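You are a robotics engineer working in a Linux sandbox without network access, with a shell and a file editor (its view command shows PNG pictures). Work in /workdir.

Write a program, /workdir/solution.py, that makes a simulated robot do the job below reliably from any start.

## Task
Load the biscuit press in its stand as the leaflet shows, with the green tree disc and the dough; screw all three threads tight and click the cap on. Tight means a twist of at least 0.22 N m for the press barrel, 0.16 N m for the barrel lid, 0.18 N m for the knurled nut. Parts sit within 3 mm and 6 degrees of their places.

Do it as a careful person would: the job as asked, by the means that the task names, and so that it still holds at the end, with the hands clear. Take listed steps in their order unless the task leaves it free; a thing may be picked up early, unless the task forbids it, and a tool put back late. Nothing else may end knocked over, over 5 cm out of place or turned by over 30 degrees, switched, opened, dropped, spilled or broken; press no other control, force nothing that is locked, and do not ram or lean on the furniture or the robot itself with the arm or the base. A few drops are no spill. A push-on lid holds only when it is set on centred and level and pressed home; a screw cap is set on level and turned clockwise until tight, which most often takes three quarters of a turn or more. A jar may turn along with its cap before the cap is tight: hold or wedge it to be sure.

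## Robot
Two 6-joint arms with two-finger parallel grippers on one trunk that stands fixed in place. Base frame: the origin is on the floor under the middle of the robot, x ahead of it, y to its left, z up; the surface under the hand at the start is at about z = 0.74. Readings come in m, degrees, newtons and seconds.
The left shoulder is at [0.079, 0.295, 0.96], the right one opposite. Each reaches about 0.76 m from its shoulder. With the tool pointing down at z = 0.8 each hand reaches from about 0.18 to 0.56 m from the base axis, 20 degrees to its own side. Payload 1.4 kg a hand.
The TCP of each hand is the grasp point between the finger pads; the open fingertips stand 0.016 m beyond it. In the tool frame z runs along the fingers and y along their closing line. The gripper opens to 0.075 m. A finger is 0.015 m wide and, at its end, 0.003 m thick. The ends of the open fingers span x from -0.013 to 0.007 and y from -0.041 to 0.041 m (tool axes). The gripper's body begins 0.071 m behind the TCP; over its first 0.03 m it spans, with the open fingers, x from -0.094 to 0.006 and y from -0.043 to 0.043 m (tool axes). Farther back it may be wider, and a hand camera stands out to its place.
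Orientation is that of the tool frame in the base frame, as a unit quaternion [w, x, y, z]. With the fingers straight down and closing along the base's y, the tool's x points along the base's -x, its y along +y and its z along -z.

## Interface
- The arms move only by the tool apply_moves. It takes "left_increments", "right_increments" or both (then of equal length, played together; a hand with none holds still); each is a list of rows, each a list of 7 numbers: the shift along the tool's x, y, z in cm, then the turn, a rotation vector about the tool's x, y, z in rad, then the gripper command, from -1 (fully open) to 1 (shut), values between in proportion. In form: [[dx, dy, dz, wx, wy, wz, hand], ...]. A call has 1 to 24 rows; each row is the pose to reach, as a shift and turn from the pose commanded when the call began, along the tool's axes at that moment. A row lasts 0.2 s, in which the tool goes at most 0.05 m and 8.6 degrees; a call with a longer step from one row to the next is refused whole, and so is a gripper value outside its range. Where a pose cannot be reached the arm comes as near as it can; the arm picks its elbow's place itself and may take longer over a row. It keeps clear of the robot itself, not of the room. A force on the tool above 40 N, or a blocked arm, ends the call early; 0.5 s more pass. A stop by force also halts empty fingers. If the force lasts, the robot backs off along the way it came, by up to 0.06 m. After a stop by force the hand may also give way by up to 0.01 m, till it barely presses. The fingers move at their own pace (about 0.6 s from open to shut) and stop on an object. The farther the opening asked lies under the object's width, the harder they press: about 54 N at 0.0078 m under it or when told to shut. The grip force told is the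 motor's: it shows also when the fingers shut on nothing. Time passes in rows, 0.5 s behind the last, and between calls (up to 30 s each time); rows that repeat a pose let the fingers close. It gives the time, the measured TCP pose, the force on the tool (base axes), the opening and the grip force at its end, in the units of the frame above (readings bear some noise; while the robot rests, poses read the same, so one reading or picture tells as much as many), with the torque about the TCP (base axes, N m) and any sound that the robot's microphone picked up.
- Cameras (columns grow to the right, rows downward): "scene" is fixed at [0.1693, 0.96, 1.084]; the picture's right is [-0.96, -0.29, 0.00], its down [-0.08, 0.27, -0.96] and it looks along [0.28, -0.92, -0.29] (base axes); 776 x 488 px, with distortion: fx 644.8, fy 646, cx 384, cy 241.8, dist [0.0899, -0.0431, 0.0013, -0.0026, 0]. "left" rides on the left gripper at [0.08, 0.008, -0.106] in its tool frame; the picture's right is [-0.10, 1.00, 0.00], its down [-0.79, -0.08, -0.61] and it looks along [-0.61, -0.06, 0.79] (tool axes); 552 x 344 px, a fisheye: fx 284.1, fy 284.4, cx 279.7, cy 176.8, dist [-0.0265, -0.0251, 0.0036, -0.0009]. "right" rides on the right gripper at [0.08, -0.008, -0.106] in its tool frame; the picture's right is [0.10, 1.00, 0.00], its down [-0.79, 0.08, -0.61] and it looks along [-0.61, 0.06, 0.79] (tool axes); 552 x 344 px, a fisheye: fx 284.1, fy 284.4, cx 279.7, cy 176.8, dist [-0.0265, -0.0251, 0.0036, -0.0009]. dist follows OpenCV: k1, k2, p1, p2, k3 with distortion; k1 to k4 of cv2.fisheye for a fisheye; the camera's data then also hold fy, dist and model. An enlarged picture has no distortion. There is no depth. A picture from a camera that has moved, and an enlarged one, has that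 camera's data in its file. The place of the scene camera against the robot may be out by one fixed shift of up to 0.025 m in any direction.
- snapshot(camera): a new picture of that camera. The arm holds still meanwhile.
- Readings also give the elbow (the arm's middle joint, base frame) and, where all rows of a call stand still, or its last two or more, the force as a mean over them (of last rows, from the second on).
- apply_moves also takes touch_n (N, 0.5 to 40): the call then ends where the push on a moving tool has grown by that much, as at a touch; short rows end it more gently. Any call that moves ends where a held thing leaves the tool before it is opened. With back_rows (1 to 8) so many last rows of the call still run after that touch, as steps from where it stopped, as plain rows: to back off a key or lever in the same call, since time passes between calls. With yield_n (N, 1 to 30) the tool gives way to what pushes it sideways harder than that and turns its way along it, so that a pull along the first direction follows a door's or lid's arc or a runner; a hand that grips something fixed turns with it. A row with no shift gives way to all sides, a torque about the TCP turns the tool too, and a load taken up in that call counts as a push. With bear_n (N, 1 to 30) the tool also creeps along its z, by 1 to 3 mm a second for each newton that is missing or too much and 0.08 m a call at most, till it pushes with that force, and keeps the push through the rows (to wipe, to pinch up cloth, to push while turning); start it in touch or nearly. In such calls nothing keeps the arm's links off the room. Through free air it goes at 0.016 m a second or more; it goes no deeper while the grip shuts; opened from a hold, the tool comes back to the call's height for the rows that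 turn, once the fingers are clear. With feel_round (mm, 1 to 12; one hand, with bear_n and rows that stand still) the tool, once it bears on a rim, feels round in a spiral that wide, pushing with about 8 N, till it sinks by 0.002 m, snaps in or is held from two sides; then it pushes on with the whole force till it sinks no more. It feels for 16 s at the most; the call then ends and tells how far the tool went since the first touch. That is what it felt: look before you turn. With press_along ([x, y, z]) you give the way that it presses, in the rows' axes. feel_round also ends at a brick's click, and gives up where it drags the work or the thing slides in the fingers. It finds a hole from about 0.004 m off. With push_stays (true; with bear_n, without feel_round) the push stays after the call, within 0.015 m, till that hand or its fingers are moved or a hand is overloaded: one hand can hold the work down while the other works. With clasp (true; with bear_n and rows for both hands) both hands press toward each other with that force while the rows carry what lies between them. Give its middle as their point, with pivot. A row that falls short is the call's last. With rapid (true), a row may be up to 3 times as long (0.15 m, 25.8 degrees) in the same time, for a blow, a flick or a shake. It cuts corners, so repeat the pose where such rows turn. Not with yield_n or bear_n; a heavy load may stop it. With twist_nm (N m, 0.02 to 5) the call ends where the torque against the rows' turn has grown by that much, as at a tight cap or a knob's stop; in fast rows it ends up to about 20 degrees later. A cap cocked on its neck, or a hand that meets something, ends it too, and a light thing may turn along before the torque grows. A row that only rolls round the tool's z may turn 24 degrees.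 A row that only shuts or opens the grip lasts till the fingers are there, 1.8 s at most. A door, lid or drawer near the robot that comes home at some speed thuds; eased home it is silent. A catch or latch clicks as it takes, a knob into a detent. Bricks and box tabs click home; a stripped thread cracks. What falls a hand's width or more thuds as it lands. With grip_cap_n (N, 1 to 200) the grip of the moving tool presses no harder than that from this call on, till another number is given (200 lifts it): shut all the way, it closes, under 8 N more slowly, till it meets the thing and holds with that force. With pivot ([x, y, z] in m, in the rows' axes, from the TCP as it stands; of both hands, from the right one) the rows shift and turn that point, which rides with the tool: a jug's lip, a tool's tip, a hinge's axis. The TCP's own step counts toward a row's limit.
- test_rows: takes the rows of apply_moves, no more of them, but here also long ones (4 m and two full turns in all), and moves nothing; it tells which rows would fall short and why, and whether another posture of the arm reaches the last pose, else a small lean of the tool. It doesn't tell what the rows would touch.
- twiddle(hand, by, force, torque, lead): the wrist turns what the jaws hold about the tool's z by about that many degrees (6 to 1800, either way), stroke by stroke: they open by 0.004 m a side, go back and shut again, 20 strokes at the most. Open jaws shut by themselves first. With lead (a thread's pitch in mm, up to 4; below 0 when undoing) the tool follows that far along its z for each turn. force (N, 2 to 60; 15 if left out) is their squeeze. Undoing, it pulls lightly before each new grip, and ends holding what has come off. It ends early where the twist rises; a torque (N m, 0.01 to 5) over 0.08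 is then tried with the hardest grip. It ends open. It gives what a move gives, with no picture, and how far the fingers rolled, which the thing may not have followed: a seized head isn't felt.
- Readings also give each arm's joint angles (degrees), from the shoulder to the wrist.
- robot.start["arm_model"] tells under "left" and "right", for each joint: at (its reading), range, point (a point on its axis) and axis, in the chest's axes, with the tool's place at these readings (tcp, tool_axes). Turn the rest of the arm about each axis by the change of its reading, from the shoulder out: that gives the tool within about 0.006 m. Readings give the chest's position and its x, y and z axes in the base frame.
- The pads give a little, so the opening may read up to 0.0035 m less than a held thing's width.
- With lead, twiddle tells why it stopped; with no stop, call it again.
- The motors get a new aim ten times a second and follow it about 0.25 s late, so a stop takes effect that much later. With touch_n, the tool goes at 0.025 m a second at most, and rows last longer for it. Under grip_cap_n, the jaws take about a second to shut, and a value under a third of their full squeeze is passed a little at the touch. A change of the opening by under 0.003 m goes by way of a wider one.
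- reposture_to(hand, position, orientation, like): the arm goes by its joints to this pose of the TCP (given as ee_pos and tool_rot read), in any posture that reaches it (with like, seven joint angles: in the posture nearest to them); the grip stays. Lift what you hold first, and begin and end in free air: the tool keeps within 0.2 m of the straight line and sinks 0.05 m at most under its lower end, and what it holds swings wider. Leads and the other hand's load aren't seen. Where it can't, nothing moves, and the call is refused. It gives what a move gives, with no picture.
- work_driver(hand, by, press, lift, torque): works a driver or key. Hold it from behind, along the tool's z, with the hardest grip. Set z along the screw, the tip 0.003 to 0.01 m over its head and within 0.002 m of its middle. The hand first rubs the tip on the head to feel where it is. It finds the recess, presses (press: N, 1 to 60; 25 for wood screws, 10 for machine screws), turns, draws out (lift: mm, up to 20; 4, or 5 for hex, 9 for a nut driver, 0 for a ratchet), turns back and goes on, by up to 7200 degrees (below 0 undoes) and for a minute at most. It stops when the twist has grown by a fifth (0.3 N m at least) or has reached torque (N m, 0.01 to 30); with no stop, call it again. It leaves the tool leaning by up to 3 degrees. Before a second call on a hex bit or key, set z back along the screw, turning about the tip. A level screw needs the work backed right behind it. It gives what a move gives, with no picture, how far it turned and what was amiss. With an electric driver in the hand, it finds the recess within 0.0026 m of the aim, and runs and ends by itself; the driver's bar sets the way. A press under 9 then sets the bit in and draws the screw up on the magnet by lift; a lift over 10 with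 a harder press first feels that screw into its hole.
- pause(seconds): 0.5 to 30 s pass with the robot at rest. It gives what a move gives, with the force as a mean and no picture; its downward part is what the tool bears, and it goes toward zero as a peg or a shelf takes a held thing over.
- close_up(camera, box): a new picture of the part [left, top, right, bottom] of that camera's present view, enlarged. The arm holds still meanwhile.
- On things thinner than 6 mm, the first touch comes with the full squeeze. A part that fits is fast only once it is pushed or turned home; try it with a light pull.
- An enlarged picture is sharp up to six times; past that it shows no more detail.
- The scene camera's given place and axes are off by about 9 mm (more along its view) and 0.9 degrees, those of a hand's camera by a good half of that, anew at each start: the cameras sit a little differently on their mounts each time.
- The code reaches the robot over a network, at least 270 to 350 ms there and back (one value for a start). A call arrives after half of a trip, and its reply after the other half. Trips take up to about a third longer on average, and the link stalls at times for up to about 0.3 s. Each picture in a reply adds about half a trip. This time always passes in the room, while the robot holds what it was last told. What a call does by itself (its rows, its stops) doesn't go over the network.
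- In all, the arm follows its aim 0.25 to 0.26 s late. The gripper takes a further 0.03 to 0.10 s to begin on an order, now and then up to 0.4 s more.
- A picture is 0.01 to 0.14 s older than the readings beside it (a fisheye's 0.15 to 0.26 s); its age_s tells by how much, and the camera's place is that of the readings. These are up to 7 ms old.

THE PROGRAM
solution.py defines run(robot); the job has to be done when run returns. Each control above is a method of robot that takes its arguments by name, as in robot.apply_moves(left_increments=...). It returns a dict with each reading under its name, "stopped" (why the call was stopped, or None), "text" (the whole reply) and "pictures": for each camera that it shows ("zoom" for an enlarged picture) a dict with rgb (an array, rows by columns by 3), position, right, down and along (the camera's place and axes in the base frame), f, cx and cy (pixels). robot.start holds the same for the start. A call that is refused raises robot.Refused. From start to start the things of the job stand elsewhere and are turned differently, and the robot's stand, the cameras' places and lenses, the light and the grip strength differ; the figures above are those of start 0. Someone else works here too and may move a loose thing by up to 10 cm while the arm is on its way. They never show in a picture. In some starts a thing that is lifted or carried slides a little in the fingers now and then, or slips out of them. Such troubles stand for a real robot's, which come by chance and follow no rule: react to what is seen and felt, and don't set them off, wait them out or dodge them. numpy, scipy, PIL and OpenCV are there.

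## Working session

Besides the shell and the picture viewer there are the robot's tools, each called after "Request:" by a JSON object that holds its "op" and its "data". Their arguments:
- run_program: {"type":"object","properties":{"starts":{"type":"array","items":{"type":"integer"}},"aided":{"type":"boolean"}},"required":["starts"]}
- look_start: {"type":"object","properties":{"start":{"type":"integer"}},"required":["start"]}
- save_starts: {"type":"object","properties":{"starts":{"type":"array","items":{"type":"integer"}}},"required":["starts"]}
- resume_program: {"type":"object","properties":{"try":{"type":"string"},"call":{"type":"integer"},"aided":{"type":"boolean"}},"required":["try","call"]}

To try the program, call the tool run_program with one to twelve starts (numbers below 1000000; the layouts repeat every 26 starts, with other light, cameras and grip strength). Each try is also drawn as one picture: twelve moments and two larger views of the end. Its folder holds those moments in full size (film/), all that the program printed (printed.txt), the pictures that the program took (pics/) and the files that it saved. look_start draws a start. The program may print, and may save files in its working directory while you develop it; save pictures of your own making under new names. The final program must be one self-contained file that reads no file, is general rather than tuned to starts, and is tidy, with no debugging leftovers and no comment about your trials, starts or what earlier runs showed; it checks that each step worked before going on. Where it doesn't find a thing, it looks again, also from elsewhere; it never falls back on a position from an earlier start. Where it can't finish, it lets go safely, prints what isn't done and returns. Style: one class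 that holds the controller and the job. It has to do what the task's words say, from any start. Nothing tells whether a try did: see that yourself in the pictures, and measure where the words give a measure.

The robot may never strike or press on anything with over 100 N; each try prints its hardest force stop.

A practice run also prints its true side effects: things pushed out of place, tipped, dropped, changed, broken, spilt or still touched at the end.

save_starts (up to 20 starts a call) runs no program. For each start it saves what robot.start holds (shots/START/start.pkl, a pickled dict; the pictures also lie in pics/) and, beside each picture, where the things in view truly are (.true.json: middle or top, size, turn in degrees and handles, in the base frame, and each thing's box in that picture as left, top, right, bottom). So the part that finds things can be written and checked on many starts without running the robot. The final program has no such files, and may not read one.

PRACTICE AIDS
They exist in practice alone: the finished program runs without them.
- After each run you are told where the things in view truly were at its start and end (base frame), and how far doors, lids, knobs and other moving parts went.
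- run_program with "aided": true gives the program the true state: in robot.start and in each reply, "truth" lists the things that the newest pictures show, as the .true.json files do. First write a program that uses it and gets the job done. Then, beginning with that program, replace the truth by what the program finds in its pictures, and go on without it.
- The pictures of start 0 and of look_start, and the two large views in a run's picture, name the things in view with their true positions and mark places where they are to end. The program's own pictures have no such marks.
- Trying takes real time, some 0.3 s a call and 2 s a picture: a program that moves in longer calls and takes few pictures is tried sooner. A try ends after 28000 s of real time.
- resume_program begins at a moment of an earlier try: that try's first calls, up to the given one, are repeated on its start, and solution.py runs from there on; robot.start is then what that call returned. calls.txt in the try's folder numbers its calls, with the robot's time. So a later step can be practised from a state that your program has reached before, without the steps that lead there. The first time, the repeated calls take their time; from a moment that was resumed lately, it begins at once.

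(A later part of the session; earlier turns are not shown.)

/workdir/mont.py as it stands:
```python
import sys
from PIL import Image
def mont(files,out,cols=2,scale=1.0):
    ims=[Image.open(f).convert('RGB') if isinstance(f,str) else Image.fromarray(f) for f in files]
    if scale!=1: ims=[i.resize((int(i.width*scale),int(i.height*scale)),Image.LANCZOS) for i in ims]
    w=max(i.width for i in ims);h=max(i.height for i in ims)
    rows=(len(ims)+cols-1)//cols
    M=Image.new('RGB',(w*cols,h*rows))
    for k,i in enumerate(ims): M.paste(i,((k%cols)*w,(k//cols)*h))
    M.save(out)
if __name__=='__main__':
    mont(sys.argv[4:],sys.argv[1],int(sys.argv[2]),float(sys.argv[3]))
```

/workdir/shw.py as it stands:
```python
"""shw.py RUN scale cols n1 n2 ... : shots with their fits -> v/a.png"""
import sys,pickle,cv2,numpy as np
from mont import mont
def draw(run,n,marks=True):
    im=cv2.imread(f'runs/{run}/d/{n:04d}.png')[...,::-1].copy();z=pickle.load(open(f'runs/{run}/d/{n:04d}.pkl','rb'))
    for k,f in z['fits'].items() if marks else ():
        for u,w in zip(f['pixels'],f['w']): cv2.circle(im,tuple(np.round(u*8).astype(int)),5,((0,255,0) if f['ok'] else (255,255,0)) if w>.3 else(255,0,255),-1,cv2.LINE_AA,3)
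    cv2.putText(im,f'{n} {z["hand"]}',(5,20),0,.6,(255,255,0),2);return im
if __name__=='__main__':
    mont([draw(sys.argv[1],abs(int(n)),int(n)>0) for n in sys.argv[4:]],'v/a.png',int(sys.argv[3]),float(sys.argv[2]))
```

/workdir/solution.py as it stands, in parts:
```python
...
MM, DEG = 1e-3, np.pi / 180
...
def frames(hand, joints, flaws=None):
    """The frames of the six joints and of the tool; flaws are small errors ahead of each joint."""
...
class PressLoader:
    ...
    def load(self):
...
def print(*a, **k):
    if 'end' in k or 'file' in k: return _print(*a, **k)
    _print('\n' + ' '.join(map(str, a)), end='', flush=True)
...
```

View /workdir/runs/036_start90/film.png

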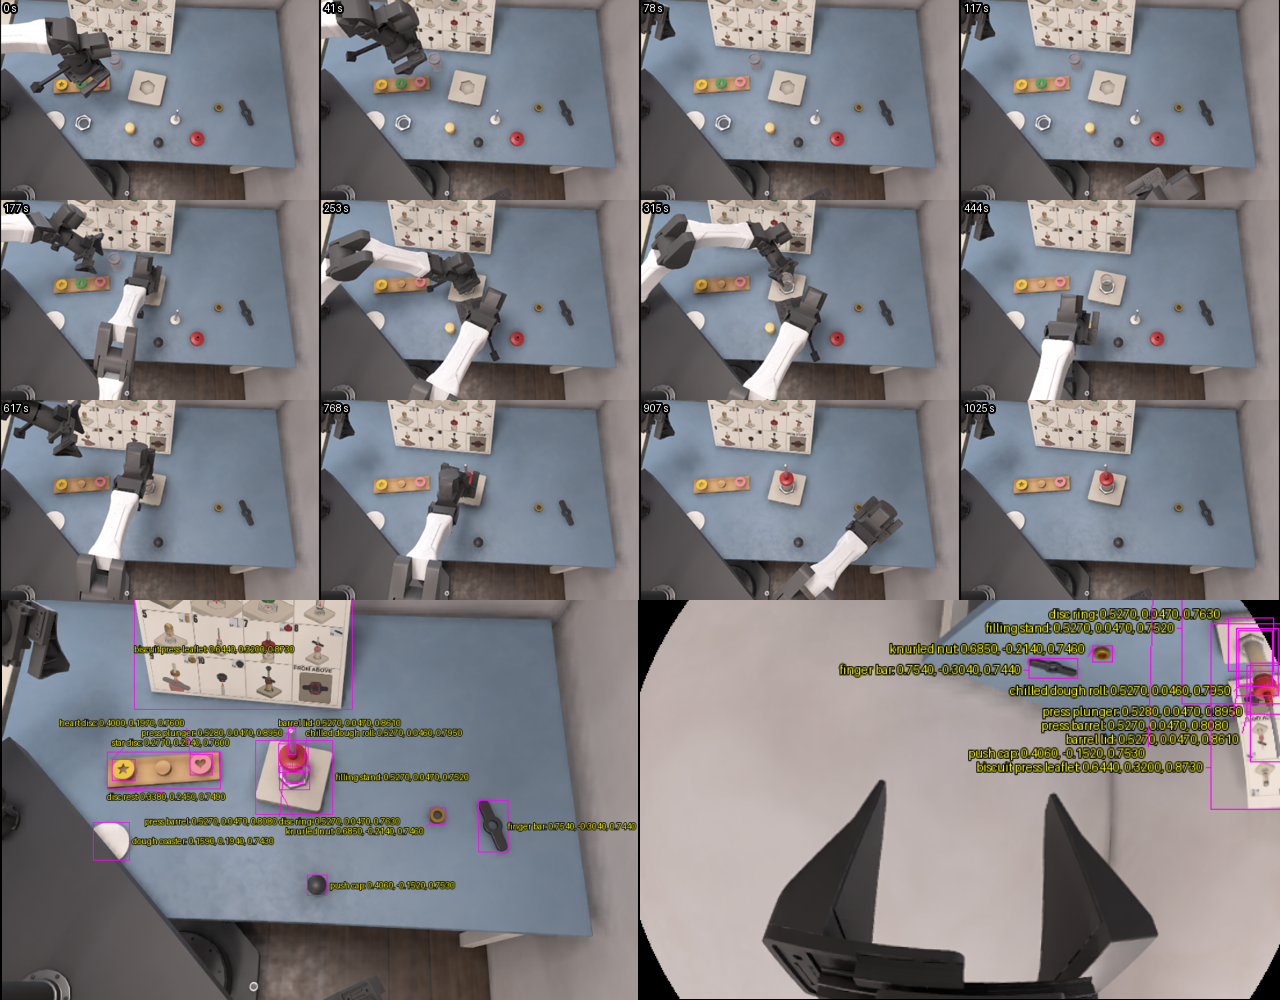

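View /workdir/runs/036_start101/film.png

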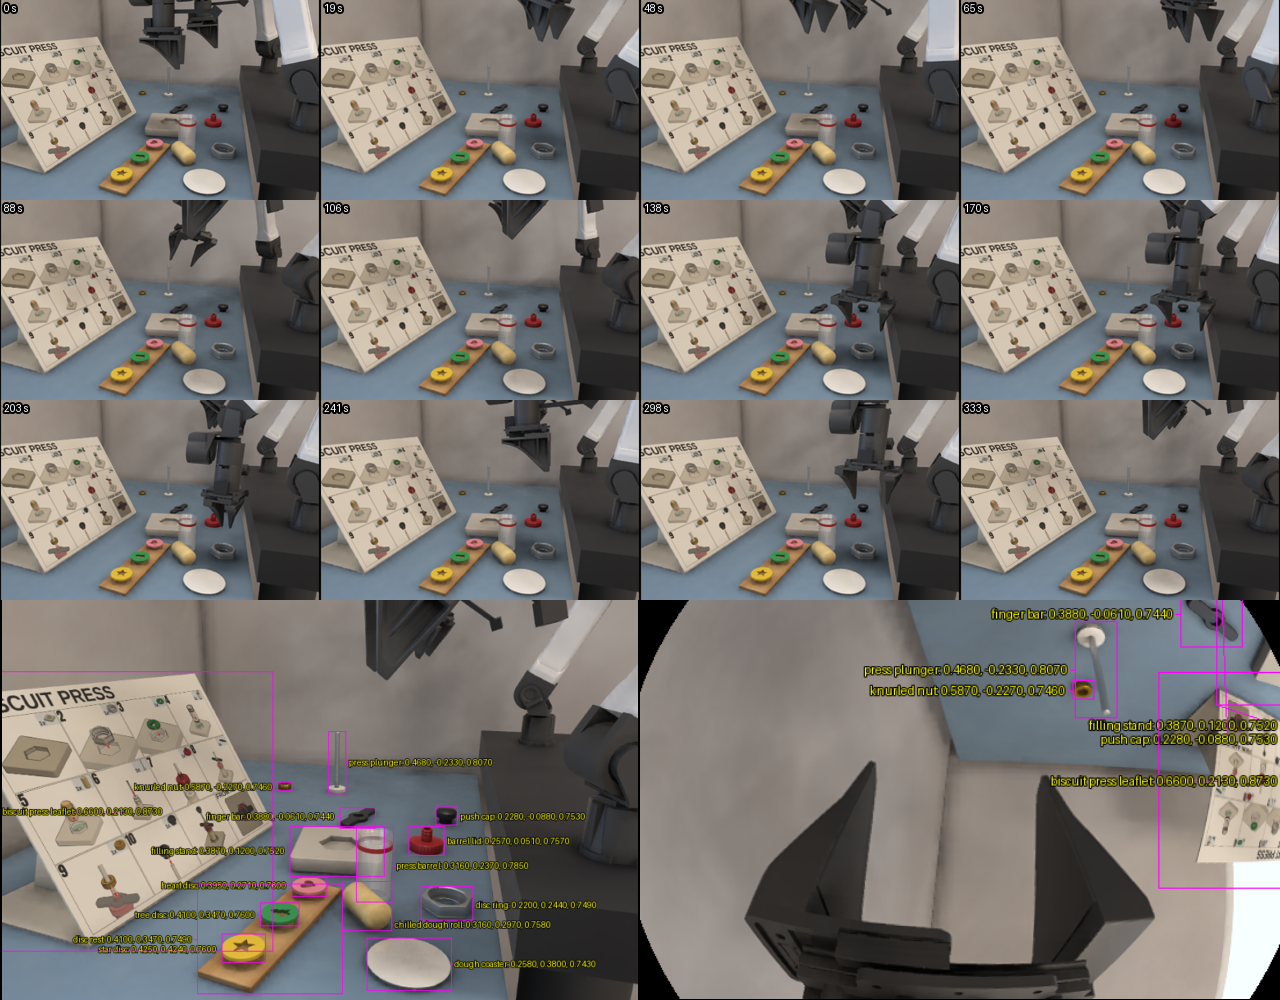

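```bash
cd /workdir; cat src/a_geometry.py
```

```text
"""Loads the biscuit press: ring, tree disc, barrel, dough, plunger, lid, finger bar, nut and cap.

Every part has a small mesh whose edges are fitted to close-ups from the hand cameras. One Kalman
filter turns these fits into the places of the parts and the errors of both arms. One hand works
while the other watches from the side. Lengths are in metres unless said otherwise, angles in
radians, and poses are 4 x 4 matrices (or stacks of them).
"""
from itertools import product
from types import SimpleNamespace as Record

import cv2
import numpy as np
from numpy.linalg import inv, norm
from scipy.spatial.transform import Rotation

MM, DEG = 1e-3, np.pi / 180
X, Y, Z = range(3)
HANDS = ("left", "right")
OTHER = {"left": "right", "right": "left"}
SIDE = {"left": -1, "right": 1}
TABLE = 0.74


# ------------------------------------------------------------------------------------------ poses

def shift(x, y, z):
    offset = np.stack(np.broadcast_arrays(x, y, z), -1)
    pose = np.tile(np.eye(4), offset.shape[:-1] + (1, 1))
    pose[..., :3, 3] = offset
    return pose


def rise(z):
    return shift(0, 0, z)


def turn(axis, angle):
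    pose = np.tile(np.eye(4), np.shape(angle) + (1, 1))
    i, j = (axis + 1) % 3, (axis + 2) % 3
    pose[..., i, i] = pose[..., j, j] = np.cos(angle)
    pose[..., j, i], pose[..., i, j] = np.sin(angle), -np.sin(angle)
    return pose


def as_pose(step):
    """The pose that a screw motion leads to, given as a shift and a rotation vector."""
    way, spin = np.array(step, float).reshape(2, 3)
    pose = shift(*way + np.cross(spin, way / 2 + np.cross(spin, way) / 6))
    pose[:3, :3] = cv2.Rodrigues(spin)[0]
    return pose


def as_step(pose):
    """The screw motion that leads to a pose."""
    place, spin = pose[..., :3, 3], Rotation.from_matrix(pose[..., :3, :3]).as_rotvec()
    return np.concatenate([place - np.cross(spin, place / 2 - np.cross(spin, place) / 12), spin], -1)


def straight(start, end, pace, turn_pace):
    """Poses that lead from one pose to another in even steps of at most these sizes."""
    step = as_step(inv(start) @ end)
    count = int(max(norm(step[:3]) / pace, norm(step[3:]) / turn_pace)) + 1
    return [start @ as_pose(step * k / count) for k in range(1, count)] + [end]


def apply(pose, points):
    return np.asarray(points) @ pose[:3, :3].T + pose[:3, 3]


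def adjoint(pose):
    """Maps a small step in a pose's own axes to the same motion about the origin."""
    out = np.kron(np.eye(2), pose[:3, :3])
    out[:3, 3:] = np.cross(pose[:3, 3], pose[:3, :3].T).T
    return out


def wrap(angle, period=2 * np.pi):
    return (angle + period / 2) % period - period / 2


def heading(vector):
    return np.arctan2(vector[..., Y], vector[..., X])


def lean(pose):
    return np.arccos(np.clip(pose[..., Z, Z], -1, 1))


def steps(start, end, pace):
    return np.linspace(start, end, int(abs(end - start) / pace) + 2)[1:]


def eased(path):
    """A row of points, without its first, in steps that begin and end gently."""
    count = len(path) + 1
    marks = np.cumsum(np.minimum(np.minimum(np.arange(1, count + 1) / 2, np.arange(count, 0, -1) / 4), 1))
    return np.array([np.interp(marks, np.linspace(0, marks[-1], len(path)), column) for column in path.T]).T


def grid(*axes):
    return [values.ravel() for values in np.meshgrid(*axes, indexing="ij")]


# ------------------------------------------------------------------------------------------- arms

JOINT_AXES = (Z, Y, Y, Y, X, Z)
JOINT_ZEROS = np.array([0, 0, 0, 0, 90, 0]) * DEG
JOINT_LIMITS = np.array([[-100, -85, 20, -88, 8, -118], [125, 118, 172, 88, 172, 118]]) * DEG
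LINKS = np.array([[20, 0, 0], [0, 0, 264], [-60, 0, 245], [0, 0, 74.1], [0, 0, 0], [44, 0, 166.2]]) * MM
PARKED = np.array([-15, -30, 115, 55, 90, 0]) * DEG
ARM_WEIGHTS = [(2, rise(0), 11.8), (3, rise(0), 7.8), (4, rise(0), 4.9), (6, shift(-0.044, 0, -0.1), 9.8)]
FULL_OPENING = 0.075
PAD = shift(0.5 * MM, 0, 9 * MM)
# Sections of a finger in mm: z, back edge, inner face and outer face. Its front is flat.
FINGER = np.array([[-62, -94, 3.9, 24.6], [-50.4, -64.5, 3.2, 23.7], [-11.7, -29.8, 0.83, 7.54],
                   [1.7, -17.7, 0, 5.13], [15.5, -5.25, 0, 2.64]])
FINGER_FRONT = 6.1


def shoulder(hand):
    return np.array([0.06, -0.3 * SIDE[hand], 0.96])


def joint_signs(hand):
    return np.array([SIDE[hand], 1, 1, 1, SIDE[hand], SIDE[hand]])


def frames(hand, joints, flaws=None):
    """The frames of the six joints and of the tool; flaws are small errors ahead of each joint."""
    angles = (joints - JOINT_ZEROS) * joint_signs(hand)
    chain = [shift(*shoulder(hand))]
    for i, axis in enumerate(JOINT_AXES):
        if flaws is not None:
            chain[i] = chain[i] @ flaws[i]
        chain.append(chain[i] @ turn(axis, angles[..., i]) @ shift(*LINKS[i]))
    return chain


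def solve_joints(hand, tool):
    """Inverse kinematics. A pose out of reach gives a stretched elbow, which is past its limit."""
    wrist = (tool @ np.append(-LINKS[5], 1))[..., :3] - shoulder(hand)
    swing = heading(wrist)
    local = turn(Z, -swing) @ tool
    pitch = np.arctan2(local[..., X, Z], local[..., Z, Z])
    out = norm(wrist[..., :2], axis=-1) - LINKS[0, X] - LINKS[3, Z] * np.sin(pitch)
    up = wrist[..., Z] - LINKS[3, Z] * np.cos(pitch)
    upper, fore = norm(LINKS[1:3], axis=1)
    bend = np.arccos(np.clip((out ** 2 + up ** 2 - upper ** 2 - fore ** 2) / (2 * upper * fore), -1, 1))
    lift = np.arctan2(out, up) - np.arctan2(fore * np.sin(bend), upper + fore * np.cos(bend))
    elbow = bend - np.arctan2(LINKS[2, X], LINKS[2, Z])
    angles = [swing, lift, elbow, wrap(pitch - lift - elbow), -np.arcsin(np.clip(local[..., Y, Z], -1, 1)),
              np.arctan2(local[..., Y, X], local[..., Y, Y])]
    return np.stack(angles, -1) * joint_signs(hand) + JOINT_ZEROS


def joint_room(joints):
    """How far the nearest joint is from its limit."""
    return np.minimum(joints - JOINT_LIMITS[0], JOINT_LIMITS[1] - joints).min(-1)


def joint_loads(hand, joints, weights):
    """The torque on each joint from weights, each given as (frame, place in that frame, newtons)."""
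    chain, loads = frames(hand, joints), np.zeros(np.shape(joints))
    for (i, axis), (link, place, weight) in product(enumerate(JOINT_AXES), weights):
        if link > i:
            moment = np.cross((chain[link] @ place - chain[i])[..., :3, 3], [0, 0, -weight])
            loads[..., i] += (moment * chain[i][..., :3, axis]).sum(-1)
    return loads * joint_signs(hand)


def grip_pose(azimuth, pitch, height):
    """The tool in a part's frame: pads on the part's axis, fingers pitched from upright, tips this high."""
    height = height + 5.6 * MM * np.abs(np.sin(pitch)) + 6.5 * MM * np.cos(pitch)
    return rise(height) @ turn(Z, azimuth) @ turn(Y, np.pi - pitch) @ inv(PAD)


def backed_off(tool, share=1):
    """The pose from which a grip is approached, and to which the hand withdraws."""
    return rise(0.035 * share) @ tool @ rise(-0.035 * share)


def hand_balls(opening):
    """Balls (x, y, z, radius) that cover the gripper and its camera, in the tool's frame."""
    balls = []
    for z in (14, 8, 0, -10, -22, -35, -48, -60):
        back, inner, outer = (np.interp(z, FINGER[:, 0], FINGER[:, k]) for k in (1, 2, 3))
        radius = (outer - inner) / 2
        for x, side in product(np.linspace(back + radius, FINGER_FRONT - radius, 2 if z > 5 else 4), (-1, 1)):
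            balls.append([x, side * (opening / MM / 2 + inner + radius), z, radius])
    balls += [[x, y, -72, 8] for x, y in product(range(-86, 0, 14), (-10, 0, 10))]
    balls += [[x, y, -86, 20] for x, y in product((-74, -44, -14), (-32, 0, 32))]
    balls += [[-44, 0, z, 40] for z in (-115, -145, -175)]
    balls += [[15, 0, -119, 14], [50, 0, -119, 16]]
    balls += [[89 - 3 * ahead, y, -118 + 4 * ahead, 14] for ahead, y in product((-1, 1), (-10, 10))]
    return np.array(balls) * MM


def carried(frame, balls):
    return balls[:, :3] @ np.swapaxes(frame[..., :3, :3], -1, -2) + frame[..., None, :3, 3]


def arm_gaps(chain, tool_balls, solids):
    """The gaps from an arm with these frames to the table, to each solid and to its own upper arm."""
    forearm = np.array([[0, 0, z, 38] for z in range(-200, 1, 40)]) * MM
    wrist = np.array([[-35, 0, -37, 36], [-45, 0, 0, 40]]) * MM
    centres = [carried(chain[3], forearm), carried(chain[4], wrist), carried(chain[6], tool_balls)]
    room = clearance(np.concatenate(centres, -2), np.r_[forearm, wrist, tool_balls][:, 3], solids)
    own = clearance(carried(inv(chain[2]) @ chain[6], tool_balls), tool_balls[:, 3], [(np.eye(4), post(50, -300, 40))])
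    return np.concatenate([room, own[..., 1:]], -1)


def arm_solids(chain, opening):
    """Roomy solids round an arm that stands still."""
    return [(chain[2], post(60, -300, 55)), (chain[3], post(55, -290, 50)),
            (chain[4] @ shift(-0.025, 0, 0), block(70, 50, -80, 45, 40)),
            (chain[6] @ shift(-0.044, 0, 0), block(60, 72, -170, -40, 20)),
            (chain[6] @ shift(-0.02, 0, 0), block(32, opening / MM / 2 + 22, -40, 20, 10)),
            (chain[6] @ shift(0.055, 0, 0), block(62, 30, -145, -92, 10))]


# ----------------------------------------------------------------------------------------- solids

def block(half_x, half_y, bottom, top, corner=1):
    """An upright block with rounded corners, given in mm."""
    return np.array([half_x, half_y, bottom, top, corner]) * MM


def post(radius, bottom, top):
    return block(radius, radius, bottom, top, radius)


def clearance(centres, radii, solids):
    """For each set of balls, its gap to the table and to each of the placed solids."""
    gaps = [(centres[..., Z] - TABLE - radii).min(-1)]
    points = centres.reshape(-1, 3).T.astype(np.float32)
    for pose, solid in solids:
        half_x, half_y, bottom, top, corner = solid.tolist()
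        into = inv(pose).astype(np.float32)
        x, y, z = into[:3, :3] @ points + into[:3, 3:]
        x, y = np.abs(x) - half_x + corner, np.abs(y) - half_y + corner
        side = np.sqrt(np.maximum(x, 0) ** 2 + np.maximum(y, 0) ** 2) + np.minimum(np.maximum(x, y), 0) - corner
        up = np.abs(z - (bottom + top) / 2) - (top - bottom) / 2
        away = np.sqrt(np.maximum(side, 0) ** 2 + np.maximum(up, 0) ** 2) + np.minimum(np.maximum(side, up), 0)
        gaps.append((away.reshape(centres.shape[:-1]) - radii).min(-1))
    return np.stack(gaps, -1)
```

```bash
cd /workdir; cat src/b_shapes.py | sed -n 60,116p; cat > c46.py <<'EOF'
import sys, pickle, numpy as np
from solution import *
import builtins; print=builtins.print
rows=pickle.load(open('runs/%s/rows.pkl'%sys.argv[1],'rb')); a,b=map(int,sys.argv[2].split('-'))
for r in rows:
    if a<=r['n']<=b:
        h=r['hand']; R=r['reply']
        print(r['n'],h[0],r['by'],len(r['aims']),'aim',(r['aims'][-1]/DEG).round(1),'got',np.array(R[h+'_joint angles']),'p',(np.array(R[h+'_ee_pos'])*1e3).round(1),'aimp',(frames(h,r['aims'][-1])[6][:3,3]*1e3).round(1),'F',R[h+'_force'],R['time'])
EOF
python3 c46.py 036_start90 392-450; python3 c46.py 036_start101 66-82
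```

```text
                  (0, height)])


def tapered_box(sections):
    """A mesh through rectangles, each given as (x0, x1, y0, y1, z)."""
    rings = [np.array([[x1, y0, z], [x1, y1, z], [x0, y1, z], [x0, y0, z]]) for x0, x1, y0, y1, z in sections]
    return loft([np.tile(rings[0].mean(0), (4, 1)), *rings, np.tile(rings[-1].mean(0), (4, 1))])


def joined(*meshes):
    return Record(**{key: np.concatenate([vars(mesh)[key] for mesh in meshes]) for key in vars(meshes[0])})


def fingers_mesh(opening):
    half = opening / MM / 2
    return joined(*(tapered_box([(back, FINGER_FRONT, *sorted([side * (half + inner), side * (half + outer)]), z)
                                 for z, back, inner, outer in FINGER]) for side in (-1, 1)))


PALM = tapered_box([(-94, 6, -43, 43, -100), (-94, 6, -70, 70, -58)])
DISC = puck(22.5, 5, 0.6)
MESHES = {
    "stand": loft([circle(0, 0), oblong(64.7, 64.7, 4.9, 0), oblong(68, 68, 8.2, 3.3), oblong(68, 68, 8.2, 22.1),
                   oblong(67.4, 67.4, 7.6, 23.4), oblong(66.1, 66.1, 6.3, 24), circle(45, 24), hexagon(30.05, 24),
                   hexagon(28.67, 22.2), hexagon(28.67, 14), circle(0, 14)], creases=(7, 8, 9)),
    "ring": loft([circle(19, 3.6), circle(19, 0), hexagon(27.5, 0), hexagon(27.85, 1), hexagon(27.85, 18),
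                  circle(24.7, 18), circle(23.4, 16.9), circle(23.4, 3.6), circle(19, 3.6), circle(19, 0)],
                 creases=(4, 5, 6, 8)),
    "disc": DISC, "heart": DISC, "star": DISC,
    "barrel": joined(lathe([(22.1, 70.4), (22.85, 70.4), (22.85, 77.1), (22.1, 77.1)], creases=(1, 2)),
                     lathe([(20, 0), (22.4, 0), (22.1, 90), (20.9, 90), (20.9, 80)], creases=(2, 3), opaque=False)),
    "dough": puck(18, 65, 2.7),
    "plunger": lathe([(0, 0), (18.4, 0), (19.4, 1), (19.4, 8), (18.9, 8.5), (4.95, 8.5), (4.95, 133), (3.6, 135),
                      (0, 135)]),
    "lid": lathe([(0, 0), (27.35, 0), (27.35, 12.8), (26.4, 14.7), (8.8, 14.7), (8.8, 34), (7.8, 35), (5.4, 35),
                  (5.4, 15), (0, 15)], creases=(7,)),
    "bar": loft([circle(9.5, 9), circle(9.5, 0), bar_outline(1, 0), bar_outline(0, 1.5), bar_outline(0, 7.5),
                 bar_outline(1, 9), circle(9.5, 9), circle(9.5, 0)], creases=(6,)),
    "nut": lathe([(9.4, 12), (9.4, 0), (15.3, 0), (16.2, 1), (16.2, 11), (15.3, 12), (9.4, 12), (9.4, 0)],
                 creases=(5, 6)),
    "cap": lathe([(0, 0), (11.9, 0), (11.9, 11.9), (17.8, 11.9), (18.9, 14.2), (18.9, 22), (15, 26), (0, 26)]),
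    "coaster": puck(44, 6, 1),
}
SOLIDS = {
    "stand": [block(68, 68, 0, 24, 8)], "ring": [post(29, 0, 18)],
    "disc": [post(22.5, 0, 5)], "heart": [post(22.5, 0, 5)], "star": [post(22.5, 0, 5)],
    "barrel": [post(22.8, 0, 90)], "dough": [post(18, 0, 65)], "plunger": [post(19.4, 0, 9), post(5, 0, 135)],
    "lid": [post(27.4, 0, 15), post(8.8, 0, 35)], "bar": [post(19, 0, 9), block(55, 11, 0, 9, 9)],
    "nut": [post(16.2, 0, 12)], "cap": [post(12, 0, 12), post(19, 12, 26)], "coaster": [post(44, 0, 6)],
    "disc rest": [block(115, 32, 0, 18)], "leaflet": [block(215, 193 - 48 * k, 0, 66 * k + 50) for k in range(4)],
}
ROBOT_BODY = [(np.eye(4), block(155, 435, 820, 885)), (np.eye(4), post(80, 0, 1600)),
              *((shift(*shoulder(hand)), post(70, -100, 50)) for hand in HANDS)]
HEIGHT = {name: max(solid[3] for solid in solids) for name, solids in SOLIDS.items()}
RADIUS = {name: norm(mesh.edges - [0, 0, HEIGHT[name] / 2], axis=2).max() for name, mesh in MESHES.items()}


394 r drive 6 aim [ -7.5  68.7  51.8  13.2  74.7 -12.7] got [ -7.4  68.    0.   51.7  14.2  75.1 -12.2] p [ 707.  -349.7  793.8] aimp [ 707.9 -350.3  787.9] F [-3.8, 1.1, -0.6] 808.8
396 r pick 1 aim [ -7.5  68.8  51.7  13.3  74.7 -12.7] got [ -7.4  68.2   0.   51.6  14.2  75.1 -12.3] p [ 707.2 -349.6  793.5] aimp [ 707.7 -350.9  787.8] F [-3.3, 0.9, -0.1] 810.7
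397 r drive 4 aim [ -6.1  80.7  36.6  17.1  75.9 -11.6] got [ -6.2  81.6   0.   34.7  18.3  75.5 -11.9] p [ 725.9 -339.   746.8] aimp [ 724.9 -338.4  746.5] F [7.0, -0.8, -1.5] 812.6
399 r drive 5 aim [ -7.5  67.   52.4  13.3  74.8 -12.7] got [ -7.1  68.3   0.   52.6  13.   75.  -12.3] p [ 706.6 -346.8  787.7] aimp [ 710.1 -350.6  802.9] F [2.4, -0.6, -1.5] 815.1
403 r pick 1 aim [ -7.5  67.   52.4  13.3  74.8 -12.7] got [ -7.2  68.3   0.   52.7  13.2  75.  -12.3] p [ 705.  -347.1  786.6] aimp [ 710.1 -350.6  802.9] F [-1.2, 0.3, -0.2] 818.6
404 r drive 4 aim [ -6.1  80.8  36.4  17.2  75.9 -11.6] got [ -6.2  81.5   0.   35.5  19.1  75.5 -11.9] p [ 719.7 -338.4  740.2] aimp [ 725.2 -338.9  746.6] F [-3.0, 0.0, 0.8] 820.3
408 r drive 1 aim [ -6.5  83.   33.2  17.5  76.  -11.7] got [ -6.3  83.9   0.   31.8  18.6  75.9 -11.9] p [ 728.6 -341.6  739.3] aimp [ 729.9 -344.   742.8] F [-0.5, 0.7, 0.6] 824.0
409 r drive 10 aim [ -5.8  88.1  25.3  20.2  76.2 -11.4] got [ -5.9  86.2   0.   26.8  18.5  75.8 -11.9] p [ 741.6 -338.1  747.8] aimp [ 734.6 -336.6  731.6] F [1.4, -0.8, -0.5] 826.9
410 r drive 10 aim [ -5.8  88.1  25.3  20.2  76.2 -11.4] got [ -6.2  79.5   0.   36.6  13.4  75.4 -12.2] p [ 741.1 -341.2  769.4] aimp [ 734.6 -336.6  731.6] F [-6.6, -0.1, 0.6] 829.1
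411 r drive 10 aim [ -5.8  88.1  25.3  20.2  76.2 -11.4] got [ -6.   92.5   0.   19.8  23.9  75.9 -11.7] p [ 726.3 -337.8  709.9] aimp [ 734.6 -336.6  731.6] F [2.7, 0.1, -1.5] 832.5
412 r drive 10 aim [ -5.8  88.1  25.3  20.2  76.2 -11.4] got [ -5.9  85.5   0.   29.6  17.5  75.9 -11.8] p [ 735.5 -338.3  738. ] aimp [ 734.6 -336.6  731.6] F [-5.3, 0.3, 0.9] 835.3
413 r pick 1 aim [ -5.7  87.5  26.7  19.2  76.2 -11.4] got [ -5.9  87.7   0.   25.8  19.8  75.9 -11.5] p [ 734.9 -338.2  733.1] aimp [ 734.7 -336.1  731.1] F [2.6, 0.1, -0.8] 836.8
414 r let_go 1 aim [ -5.7  87.5  26.7  19.2  76.2 -11.4] got [ -5.9  88.    0.   25.4  20.1  75.9 -11.5] p [ 734.8 -338.1  732.5] aimp [ 734.7 -336.1  731.1] F [3.5, -0.1, 0.2] 838.0
415 r drive 6 aim [ -7.4  66.8  54.3  11.6  74.9 -12.5] got [ -7.1  64.2   0.   56.    8.7  75.5 -11.9] p [ 716.3 -348.1  820.7] aimp [ 707.5 -349.3  796.5] F [-4.0, 1.0, 1.0] 840.7
416 r let_go 1 aim [ -7.1  64.3  55.8   8.9  75.5 -11.9] got [ -6.9  65.2   0.   56.4  10.4  74.8 -11.6] p [ 706.7 -343.   803.1] aimp [ 716.3 -348.1  820.7] F [-3.7, 1.5, 0.0] 842.3
417 r drive 11 aim [ 1.9 28.2 79.7 46.9 91.8  1. ] got [ 1.5 31.6  0.  78.2 47.9 91.1  0.4] p [ 519.5 -291.1  919.6] aimp [ 518.4 -289.1  938.4] F [-0.6, 0.1, -0.1] 845.4
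420 r drive 7 aim [ 1.8 48.7 71.8 22.1 92.1  0.8] got [ 1.4 49.3  0.  71.4 23.  91.6  0.8] p [ 628.  -289.8  839.1] aimp [ 630.4 -288.   843.4] F [-2.6, 0.8, 0.1] 850.1
423 r drive 6 aim [ -7.6  68.8  51.7  13.3  74.6 -12.9] got [ -7.5  68.9   0.   51.1  14.3  75.  -12.4] p [ 707.1 -351.3  788.1] aimp [ 707.8 -351.2  787.7] F [0.0, 0.1, 0.2] 861.8
425 r pick 1 aim [ -7.6  69.1  51.5  13.4  74.6 -12.8] got [ -7.5  69.2   0.   50.8  14.5  75.  -12.6] p [ 707.1 -351.5  786.9] aimp [ 707.6 -352.   785.9] F [-1.4, 0.5, 0.9] 863.9
426 r drive 4 aim [ -6.1  80.6  36.8  17.   75.8 -11.7] got [ -6.3  82.2   0.   35.   19.9  75.2 -12.2] p [ 716.5 -339.1  734. ] aimp [ 724.7 -338.3  746.5] F [-0.3, 0.4, 0.8] 865.6
430 r drive 5 aim [ -7.5  67.   52.5  13.3  74.8 -12.8] got [ -7.3  69.    0.   52.3  12.5  75.  -12.8] p [ 707.5 -349.4  783.7] aimp [ 709.8 -351.2  802.9] F [5.1, -0.8, -2.1] 870.0
434 r pick 1 aim [ -7.5  67.   52.5  13.3  74.8 -12.8] got [ -7.4  68.8   0.   53.1  13.   75.  -12.8] p [ 702.5 -349.7  778.7] aimp [ 709.8 -351.2  802.9] F [-1.8, 0.7, -0.7] 873.5
435 r drive 3 aim [ -6.1  81.   36.   17.4  75.9 -11.7] got [ -6.3  83.2   0.   34.   20.5  75.5 -12.3] p [ 714.7 -339.6  727.9] aimp [ 725.4 -338.6  746.6] F [1.0, -0.1, -0.1] 875.1
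439 r drive 2 aim [ -5.9  81.6  32.4  18.7  75.9 -11.6] got [ -6.1  83.3   0.   32.1  19.6  75.8 -12. ] p [ 726.6 -339.1  742.1] aimp [ 734.5 -338.2  761.5] F [-0.1, 0.8, -0.6] 879.1
440 r drive 10 aim [ -5.8  88.6  24.3  20.8  76.1 -11.5] got [ -5.9  88.5   0.   23.9  20.9  75.8 -11.9] p [ 736.4 -338.1  734.8] aimp [ 734.5 -336.5  730.9] F [-2.1, 0.4, 0.5] 882.1
441 r drive 10 aim [ -5.8  88.6  24.3  20.8  76.1 -11.5] got [ -6.1  87.    0.   27.3  19.8  75.7 -11.9] p [ 732.1 -339.8  732.3] aimp [ 734.5 -336.5  730.9] F [-3.4, 0.0, 1.9] 885.0
442 r drive 10 aim [ -5.8  88.6  24.3  20.8  76.1 -11.5] got [ -6.1  89.3   0.   22.4  22.5  75.7 -12.1] p [ 733.5 -340.   732.4] aimp [ 734.5 -336.5  730.9] F [2.3, -1.1, -0.1] 887.9
443 r drive 10 aim [ -5.8  88.6  24.3  20.8  76.1 -11.5] got [ -5.9  90.6   0.   21.3  24.4  76.  -11.8] p [ 726.3 -337.5  720.2] aimp [ 734.5 -336.5  730.9] F [2.5, 0.2, -1.7] 890.8
444 r pick 1 aim [ -5.8  88.6  24.3  20.8  76.1 -11.5] got [ -5.9  91.3   0.   18.6  25.1  76.  -11.8] p [ 732.  -337.9  728.9] aimp [ 734.5 -336.5  730.9] F [1.3, -1.4, 1.0] 892.3
445 r let_go 1 aim [ -5.8  88.6  24.3  20.8  76.1 -11.5] got [ -5.9  90.9   0.   19.5  23.6  75.7 -11.8] p [ 735.  -337.8  730.9] aimp [ 734.5 -336.5  730.9] F [1.4, 0.0, 0.1] 893.6
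446 r drive 6 aim [ -7.4  67.5  52.9  12.9  74.6 -12.7] got [ -7.1  65.1   0.   54.2  11.6  75.3 -12.2] p [ 713.1 -347.4  816.5] aimp [ 707.7 -348.6  795.3] F [-5.4, 0.6, 1.2] 896.1
447 r let_go 1 aim [ -7.   65.   54.4  11.4  75.3 -12.2] got [ -6.5  59.1   0.   52.8  18.   71.5 -10.5] p [ 709.2 -328.3  877. ] aimp [ 713.1 -347.4  816.5] F [-26.3, 3.6, 26.0] 897.6
448 r drive 10 aim [ 1.9 28.2 79.7 47.  91.8  1.1] got [ 1.3 31.7  0.  79.8 49.  90.8  0.4] p [ 507.2 -292.1  909.6] aimp [ 518.4 -289.2  938.3] F [-2.5, 0.0, -1.8] 901.2
449 r drive 4 aim [ 1.8 39.4 66.4 61.9 91.4  1.1] got [ 1.7 38.7  0.  65.  61.7 91.3  0.9] p [ 515.3 -290.1  922.9] aimp [ 507.9 -288.9  911.2] F [-1.9, -0.9, 0.1] 902.8
66 r drive 14 aim [-15.4 -30.2 115.4  54.6  89.8  -0.3] got [-15.6 -29.9   0.  114.9  55.   89.   -0.5] p [ 299.9 -364.4 1058. ] aimp [ 299.  -365.3 1056.9] F [0.8, -0.1, 1.6] 121.8
67 l drive 11 aim [ 16.2 -10.4 125.   70.   88.4  23.4] got [ 15.6 -10.8   0.  124.7  69.8  88.5  22.8] p [211.  235.6 938.4] aimp [208.3 233.9 936.7] F [0.9, 0.8, 0.4] 124.9
70 l drive 14 aim [ 11.1 -14.  151.8  41.   95.9  84.5] got [ 11.  -13.7   0.  151.5  41.   95.8  84.5] p [218.9 241.7 831.4] aimp [217.7 242.2 830.9] F [1.3, -0.2, -0.2] 130.5
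72 l pick 1 aim [ 11.  -14.  151.8  40.9  96.   84.6] got [ 11.1 -13.7   0.  151.5  41.   95.8  84.5] p [218.7 241.4 831.3] aimp [218.2 242.5 830.9] F [0.7, -0.6, -0.8] 132.1
73 l drive 5 aim [ 10.3  -1.7 157.7  23.2  95.4  83.3] got [ 11.1 -13.6   0.  152.2  39.6  95.8  84.5] p [220.  241.3 828.5] aimp [217.  243.  780.6] F [-0.5, 0.3, 0.6] 133.2
75 l drive 5 aim [ 10.3   0.4 158.4  20.4  95.3  83.2] got [ 11.1 -13.6   0.  152.2  39.6  95.8  84.5] p [219.9 241.4 828.5] aimp [216.8 243.  773.5] F [-0.3, -0.7, 0.1] 134.8
76 l drive 10 aim [ 10.9   4.9 159.5  14.8  95.3  83.6] got [ 11.1 -13.6   0.  152.2  39.6  95.8  84.5] p [219.9 241.4 828.4] aimp [216.4 241.3 759.5] F [-0.4, -0.5, 1.7] 135.8
77 l drive 10 aim [ 10.9   4.9 159.5  14.8  95.3  83.6] got [ 11.1 -13.6   0.  152.3  39.6  95.8  84.5] p [219.8 241.5 828.4] aimp [216.4 241.3 759.5] F [0.7, 1.1, -0.1] 136.9
78 l drive 10 aim [ 10.9   4.9 159.5  14.8  95.3  83.6] got [ 11.1 -13.6   0.  152.3  39.6  95.8  84.5] p [219.8 241.5 828.3] aimp [216.4 241.3 759.5] F [-0.2, 0.2, 0.1] 137.9
79 l drive 10 aim [ 10.9   4.9 159.5  14.8  95.3  83.6] got [ 11.1 -13.6   0.  152.3  39.6  95.8  84.5] p [219.7 241.5 828.3] aimp [216.4 241.3 759.5] F [-0.6, 0.4, 0.5] 139.0
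80 l pick 1 aim [ 10.9 -13.6 152.3  39.5  95.7  84.4] got [ 11.  -13.    0.  152.3  39.6  95.7  84.3] p [218.4 241.8 826.8] aimp [219.7 241.5 828.3] F [0.0, -0.6, -0.2] 140.4
81 l let_go 1 aim [ 10.9 -13.6 152.3  39.5  95.7  84.4] got [ 11.  -13.    0.  152.3  39.6  95.7  84.3] p [218.4 241.7 826.8] aimp [219.7 241.5 828.3] F [0.0, -0.7, -1.1] 141.7
82 l drive 6 aim [ 12.5 -22.2 140.   60.8  95.8  85.7] got [ 12.3 -21.2   0.  140.5  60.4  95.8  85.4] p [215.7 238.4 894.5] aimp [217.8 237.6 899.2] F [-0.2, 2.0, -2.0] 143.7
```

```bash
cd /workdir; python3 -c "
import pickle,pprint
s=pickle.load(open('shots/0/start.pkl','rb'))
pprint.pprint(s['arm_model']['right'],width=200)
"; grep -a -E '#(410|411|415) ' runs/036_start90/log.txt; cat c21.py
```

```text
{'at': [34.67, 21.86, 0.0, 81.99, 76.07, 90.24, 34.55],
 'axis': [[0.0, 0.0, 1.0], [-0.5689, 0.8224, 0.0], [0.0, 0.0, 0.0], [-0.5689, 0.8224, 0.0], [-0.5689, 0.8224, 0.0], [-0.8224, -0.5689, -0.0014], [0.0035, -0.0026, -1.0]],
 'point': [[0.06, -0.3, -0.0409], [0.0764, -0.2886, 0.0], [0.0764, -0.2886, 0.0], [0.1573, -0.2327, 0.245], [0.3647, -0.0892, 0.2446], [0.3973, -0.0667, 0.1707], [0.3649, -0.0892, 0.1353]],
 'range': [[-148.0, 173.0], [-88.0, 118.0], [0.0, 0.0], [2.0, 175.0], [-88.0, 88.0], [2.0, 178.0], [-118.0, 118.0]],
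 'slides': [False, False, False, False, False, False, False],
 'tcp': [0.3214, -0.0897, 0.0042],
 'tool_axes': [[-1.0, -0.0022, -0.0035], [-0.0022, 1.0, -0.0027], [0.0035, -0.0026, -1.0]]}
   #410 apply_moves stops so far: 1, the hardest at 40 N|stopped in row 7 (right hand): the force on the tool passed its limit at 40 N (the readings are from after the stop); the commanded pose is now the measured one  s31.0
   #411 apply_moves stops so far: 2, the hardest at 40 N|stopped in row 10 (right hand): the arm was blocked; the commanded pose is now the measured one  s30.6
   #415 apply_moves stops so far: 3, the hardest at 40 N|stopped in row 6 (right hand): the arm was blocked; the commanded pose is now the measured one 
from off import *
from multiprocessing import Pool
L=pickle.load(open('layouts.pkl','rb'))
def one(k):
    d=blank();d.bare=L[k][1]
    for n,p in L[k][0].items(): d.assume(n,p,doubts(1,1,1))
    s='%2d %s '%(k,d.pose('stand')[:2,3])
    for n in PARTS:
        t=time.time();p=d.plan(n,d.pose(n))
        if p.cost==np.inf:
            p=d.plan_stopover(n);s+='VIA%s%.0fs'%(p.target[:2,3] if p.cost<np.inf else '',time.time()-t)
        if p.cost>5 or p.target is not None: s+='%s:%s '%(n[:4],'%s%2.0f/%3.1f'%(p.hand[0],180-lean(p.put)/DEG,p.cost) if p.cost<np.inf else '-------')
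        d.assume(n,rise(PARTS[n].seat)@turn(Z,90*DEG*(n=='bar')),doubts(1,1,1),'stand')
    return s
with Pool() as p: print('\n'.join(x for x in p.map(one,range(26)) if ':' in x))
```

```bash
cd /workdir; ./lg 036_start90 | sed -n '/checkpoint bar/,$p' | grep -v 'stops so far: [0-9]*, the hardest at 40 N *$' | head -50; ls runs/036_start90/d | grep -E '^0(39|4[0-3])[0-9].png' | tr '\n' ' '; python3 shw.py 036_start90 0.7 4 393 395 398 402 407 424 429 438; sed -n 408,418p runs/036_start90/calls.txt | cut -c1-300; ls runs/036_start90/film
```

```text
== checkpoint barrel call 141 time 261.6 real 245
   #144l barrel 0.54/2/1.7
   #145 wide left
PICK barrel left cost 0.0 pitch 50 at [499.15 213.89 740.03] tilt 0 
   #147l barrel 0.37/2/1.8
   #150l barrel 0.33/1/1.2 s1.3
   width 0.0444 58.5
== checkpoint barrel_held call 154 time 286.7 real 264
   #157l stand 0.88/1/0.3 ring 0.54/3/0.5 barrel 0.41/1/1.0
   #158r stand 0.79/1/1.0 ring 0.50/1/0.5 MISS-barrel 0.27/0/0.3
   #160r stand 0.83/1/0.8
   #161l stand 0.88/1/0.2 ring 0.53/2/0.5 barrel 0.41/0/0.1
   #162r stand 0.81/2/0.5 ring 0.46/1/0.6 MISS-barrel 0.28/0/0.5 s3.4 s1.6 s2.0
   #166l stand 0.86/1/0.3 ring 0.55/1/0.3 barrel 0.41/0/0.2
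   #167r stand 0.81/2/0.6 ring 0.49/1/1.0 MISS-barrel 0.29/0/0.3
LOWER barrel ring True [-0.2 -0.1  3.3] true [0. 1.] [-0.  -0.1  0.5] lean 0.2 grip [ 0.7 -0.6  0.5 -0.2 -0.7  0.2] [1.1, -0.8, 1.1]
   #169 turn 65 dz -1.4 twist 0.05 w 44.4 top 30.7 pad [ 0.1 -0.3 81.1] [-0.4, -0.5, 1.5]
   #173 turn 100 dz -2.1 twist 0.05 w 44.1 top 30.2 pad [-0.9 -1.3 81.2] [0.5, -1.6, 4.4]
   #174r stand 0.85/0/0.3 barrel 0.40/1/1.5
   #178 turn 100 dz -2.0 twist 0.09 w 44.4 top 29.4 pad [-0.4 -0.1 78.8] [-3.0, 0.6, 3.2]
   #182 turn 100 dz -2.2 twist 0.11 w 44.3 top 28.6 pad [-0.5 -0.6 77.1] [-4.1, 0.2, 2.0]
   #183r stand 0.83/0/0.6 barrel 0.41/0/0.7
   #187 turn 100 dz -2.1 twist 0.06 w 44.6 top 27.8 pad [-1.  -0.2 77.1] [-3.6, 1.0, 3.7]
   #191 turn 100 dz -2.4 twist 0.08 w 44.5 top 27.0 pad [-0.6  0.3 75.5] [-2.8, -1.0, 2.7]
   #192r stand 0.84/1/0.6 barrel 0.40/0/1.2
   #196 turn 100 dz -1.7 twist 0.10 w 44.0 top 26.2 pad [ 0.2 -0.6 74.5] [-3.0, -0.4, 3.1]
   #200 turn 100 dz -2.4 twist 0.06 w 44.6 top 25.4 pad [-0.2 -0.5 75.1] [-2.5, -0.5, 4.2]
   #201r stand 0.85/0/0.6 barrel 0.40/0/0.8
   #205 turn 91 dz -2.0 twist 0.11 w 44.3 top 24.6 pad [ 0.1  0.7 72.9] [-3.4, 1.0, 3.4]
   #209 apply_moves stopped in row 15 (left hand): the torque grew by the amount asked; the commanded pose is now the measured one 
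   #209 turn 54 dz -0.4 twist -0.01 w 44.0 top 23.9 pad [ 0.8  0.1 73.9] [-0.9, 1.4, 3.7]
   #210r stand 0.79/1/0.5 barrel 0.37/1/0.9
   #211 turn 1 dz -1.9 twist 0.17 w 44.0 top 23.5 pad [-0.7  1.3 72. ] [-4.4, 0.6, 5.1]
   #212 turn 2 dz 0.1 twist 0.42 w 44.0 top 23.5 pad [-0.2  1.7 72.1] [-2.3, -2.4, 6.2]
   #213 turn 2 dz 0.3 twist 0.39 w 44.0 top 23.5 pad [-0.2  1.6 72.4] [-2.2, 0.3, 4.9]
   #214 turn 1 dz -0.0 twist 0.47 w 44.0 top 23.5 pad [-0.   1.7 72.3] [-3.3, -0.4, 4.9]
   #215 turn 1 dz 0.4 twist 0.55 w 44.0 top 23.5 pad [ 0.   2.1 72.7] [-2.5, -1.0, 5.2]
   #220l stand 0.85/1/1.9 ring 0.44/0/0.2 disc 0.34/1/0.7 MISS-barrel 0.33/1/0.7
   #221r stand 0.81/1/0.6 ring 0.52/0/0.7 MISS-disc 0.26/0/0.2 barrel 0.34/1/1.4
>> barrel foot [ 0.1 -0.6 22.9] lean 0.2 yaw 0.9 stand [526.5  45.9] 34.7 TRUE [ 0.  0. 23.] 98.0 0 [0.527, 0.047] 35.0
== checkpoint dough call 221 time 434.2 real 445
   #224r dough 0.90/3/2.2
   #225 wide right
   #226r coaster 0.45/1/2.3
PICK dough left cost 0.4 pitch 45 at [360.77 -42.03 739.9 ] tilt 0 
   #229l dough 0.83/6/2.9
   #232l dough 0.75/2/1.5 s2.0
   width 0.0294 5.2
== checkpoint dough_held call 236 time 466.9 real 465
   #239r stand 0.81/1/0.5 barrel 0.41/0/1.0 dough 0.70/0/1.0 s6.9 s2.4 s1.7
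0392.png 0395.png 0398.png 0402.png 0407.png 0419.png 0421.png 0424.png 0429.png 0433.png 0438.png 408 824.0 s apply_moves
409 826.9 s apply_moves
410 829.1 s apply_moves
411 832.5 s apply_moves
412 835.3 s apply_moves
413 836.8 s apply_moves
414 838.0 s apply_moves
415 840.7 s apply_moves
416 842.3 s apply_moves
417 845.4 s apply_moves
418 845.7 s snapshot
00_0s.png
01_41s.png
02_78s.png
03_117s.png
04_177s.png
05_253s.png
06_315s.png
07_444s.png
08_617s.png
09_768s.png
10_907s.png
11_1025s.png[ WARN:0@0.041] global loadsave.cpp:275 findDecoder imread_('runs/036_start90/d/0393.png'): can't open/read file: check file path/integrity
Traceback (most recent call last):
  File "/workdir/shw.py", line 10, in <module>
    mont([draw(sys.argv[1],abs(int(n)),int(n)>0) for n in sys.argv[4:]],'v/a.png',int(sys.argv[3]),float(sys.argv[2]))
          ~~~~^^^^^^^^^^^^^^^^^^^^^^^^^^^^^^^^^^
  File "/workdir/shw.py", line 5, in draw
    im=cv2.imread(f'runs/{run}/d/{n:04d}.png')[...,::-1].copy();z=pickle.load(open(f'runs/{run}/d/{n:04d}.pkl','rb'))
       ~~~~~~~~~~~~~~~~~~~~~~~~~~~~~~~~~~~~~~~^^^^^^^^^^
TypeError: 'NoneType' object is not subscriptable
```

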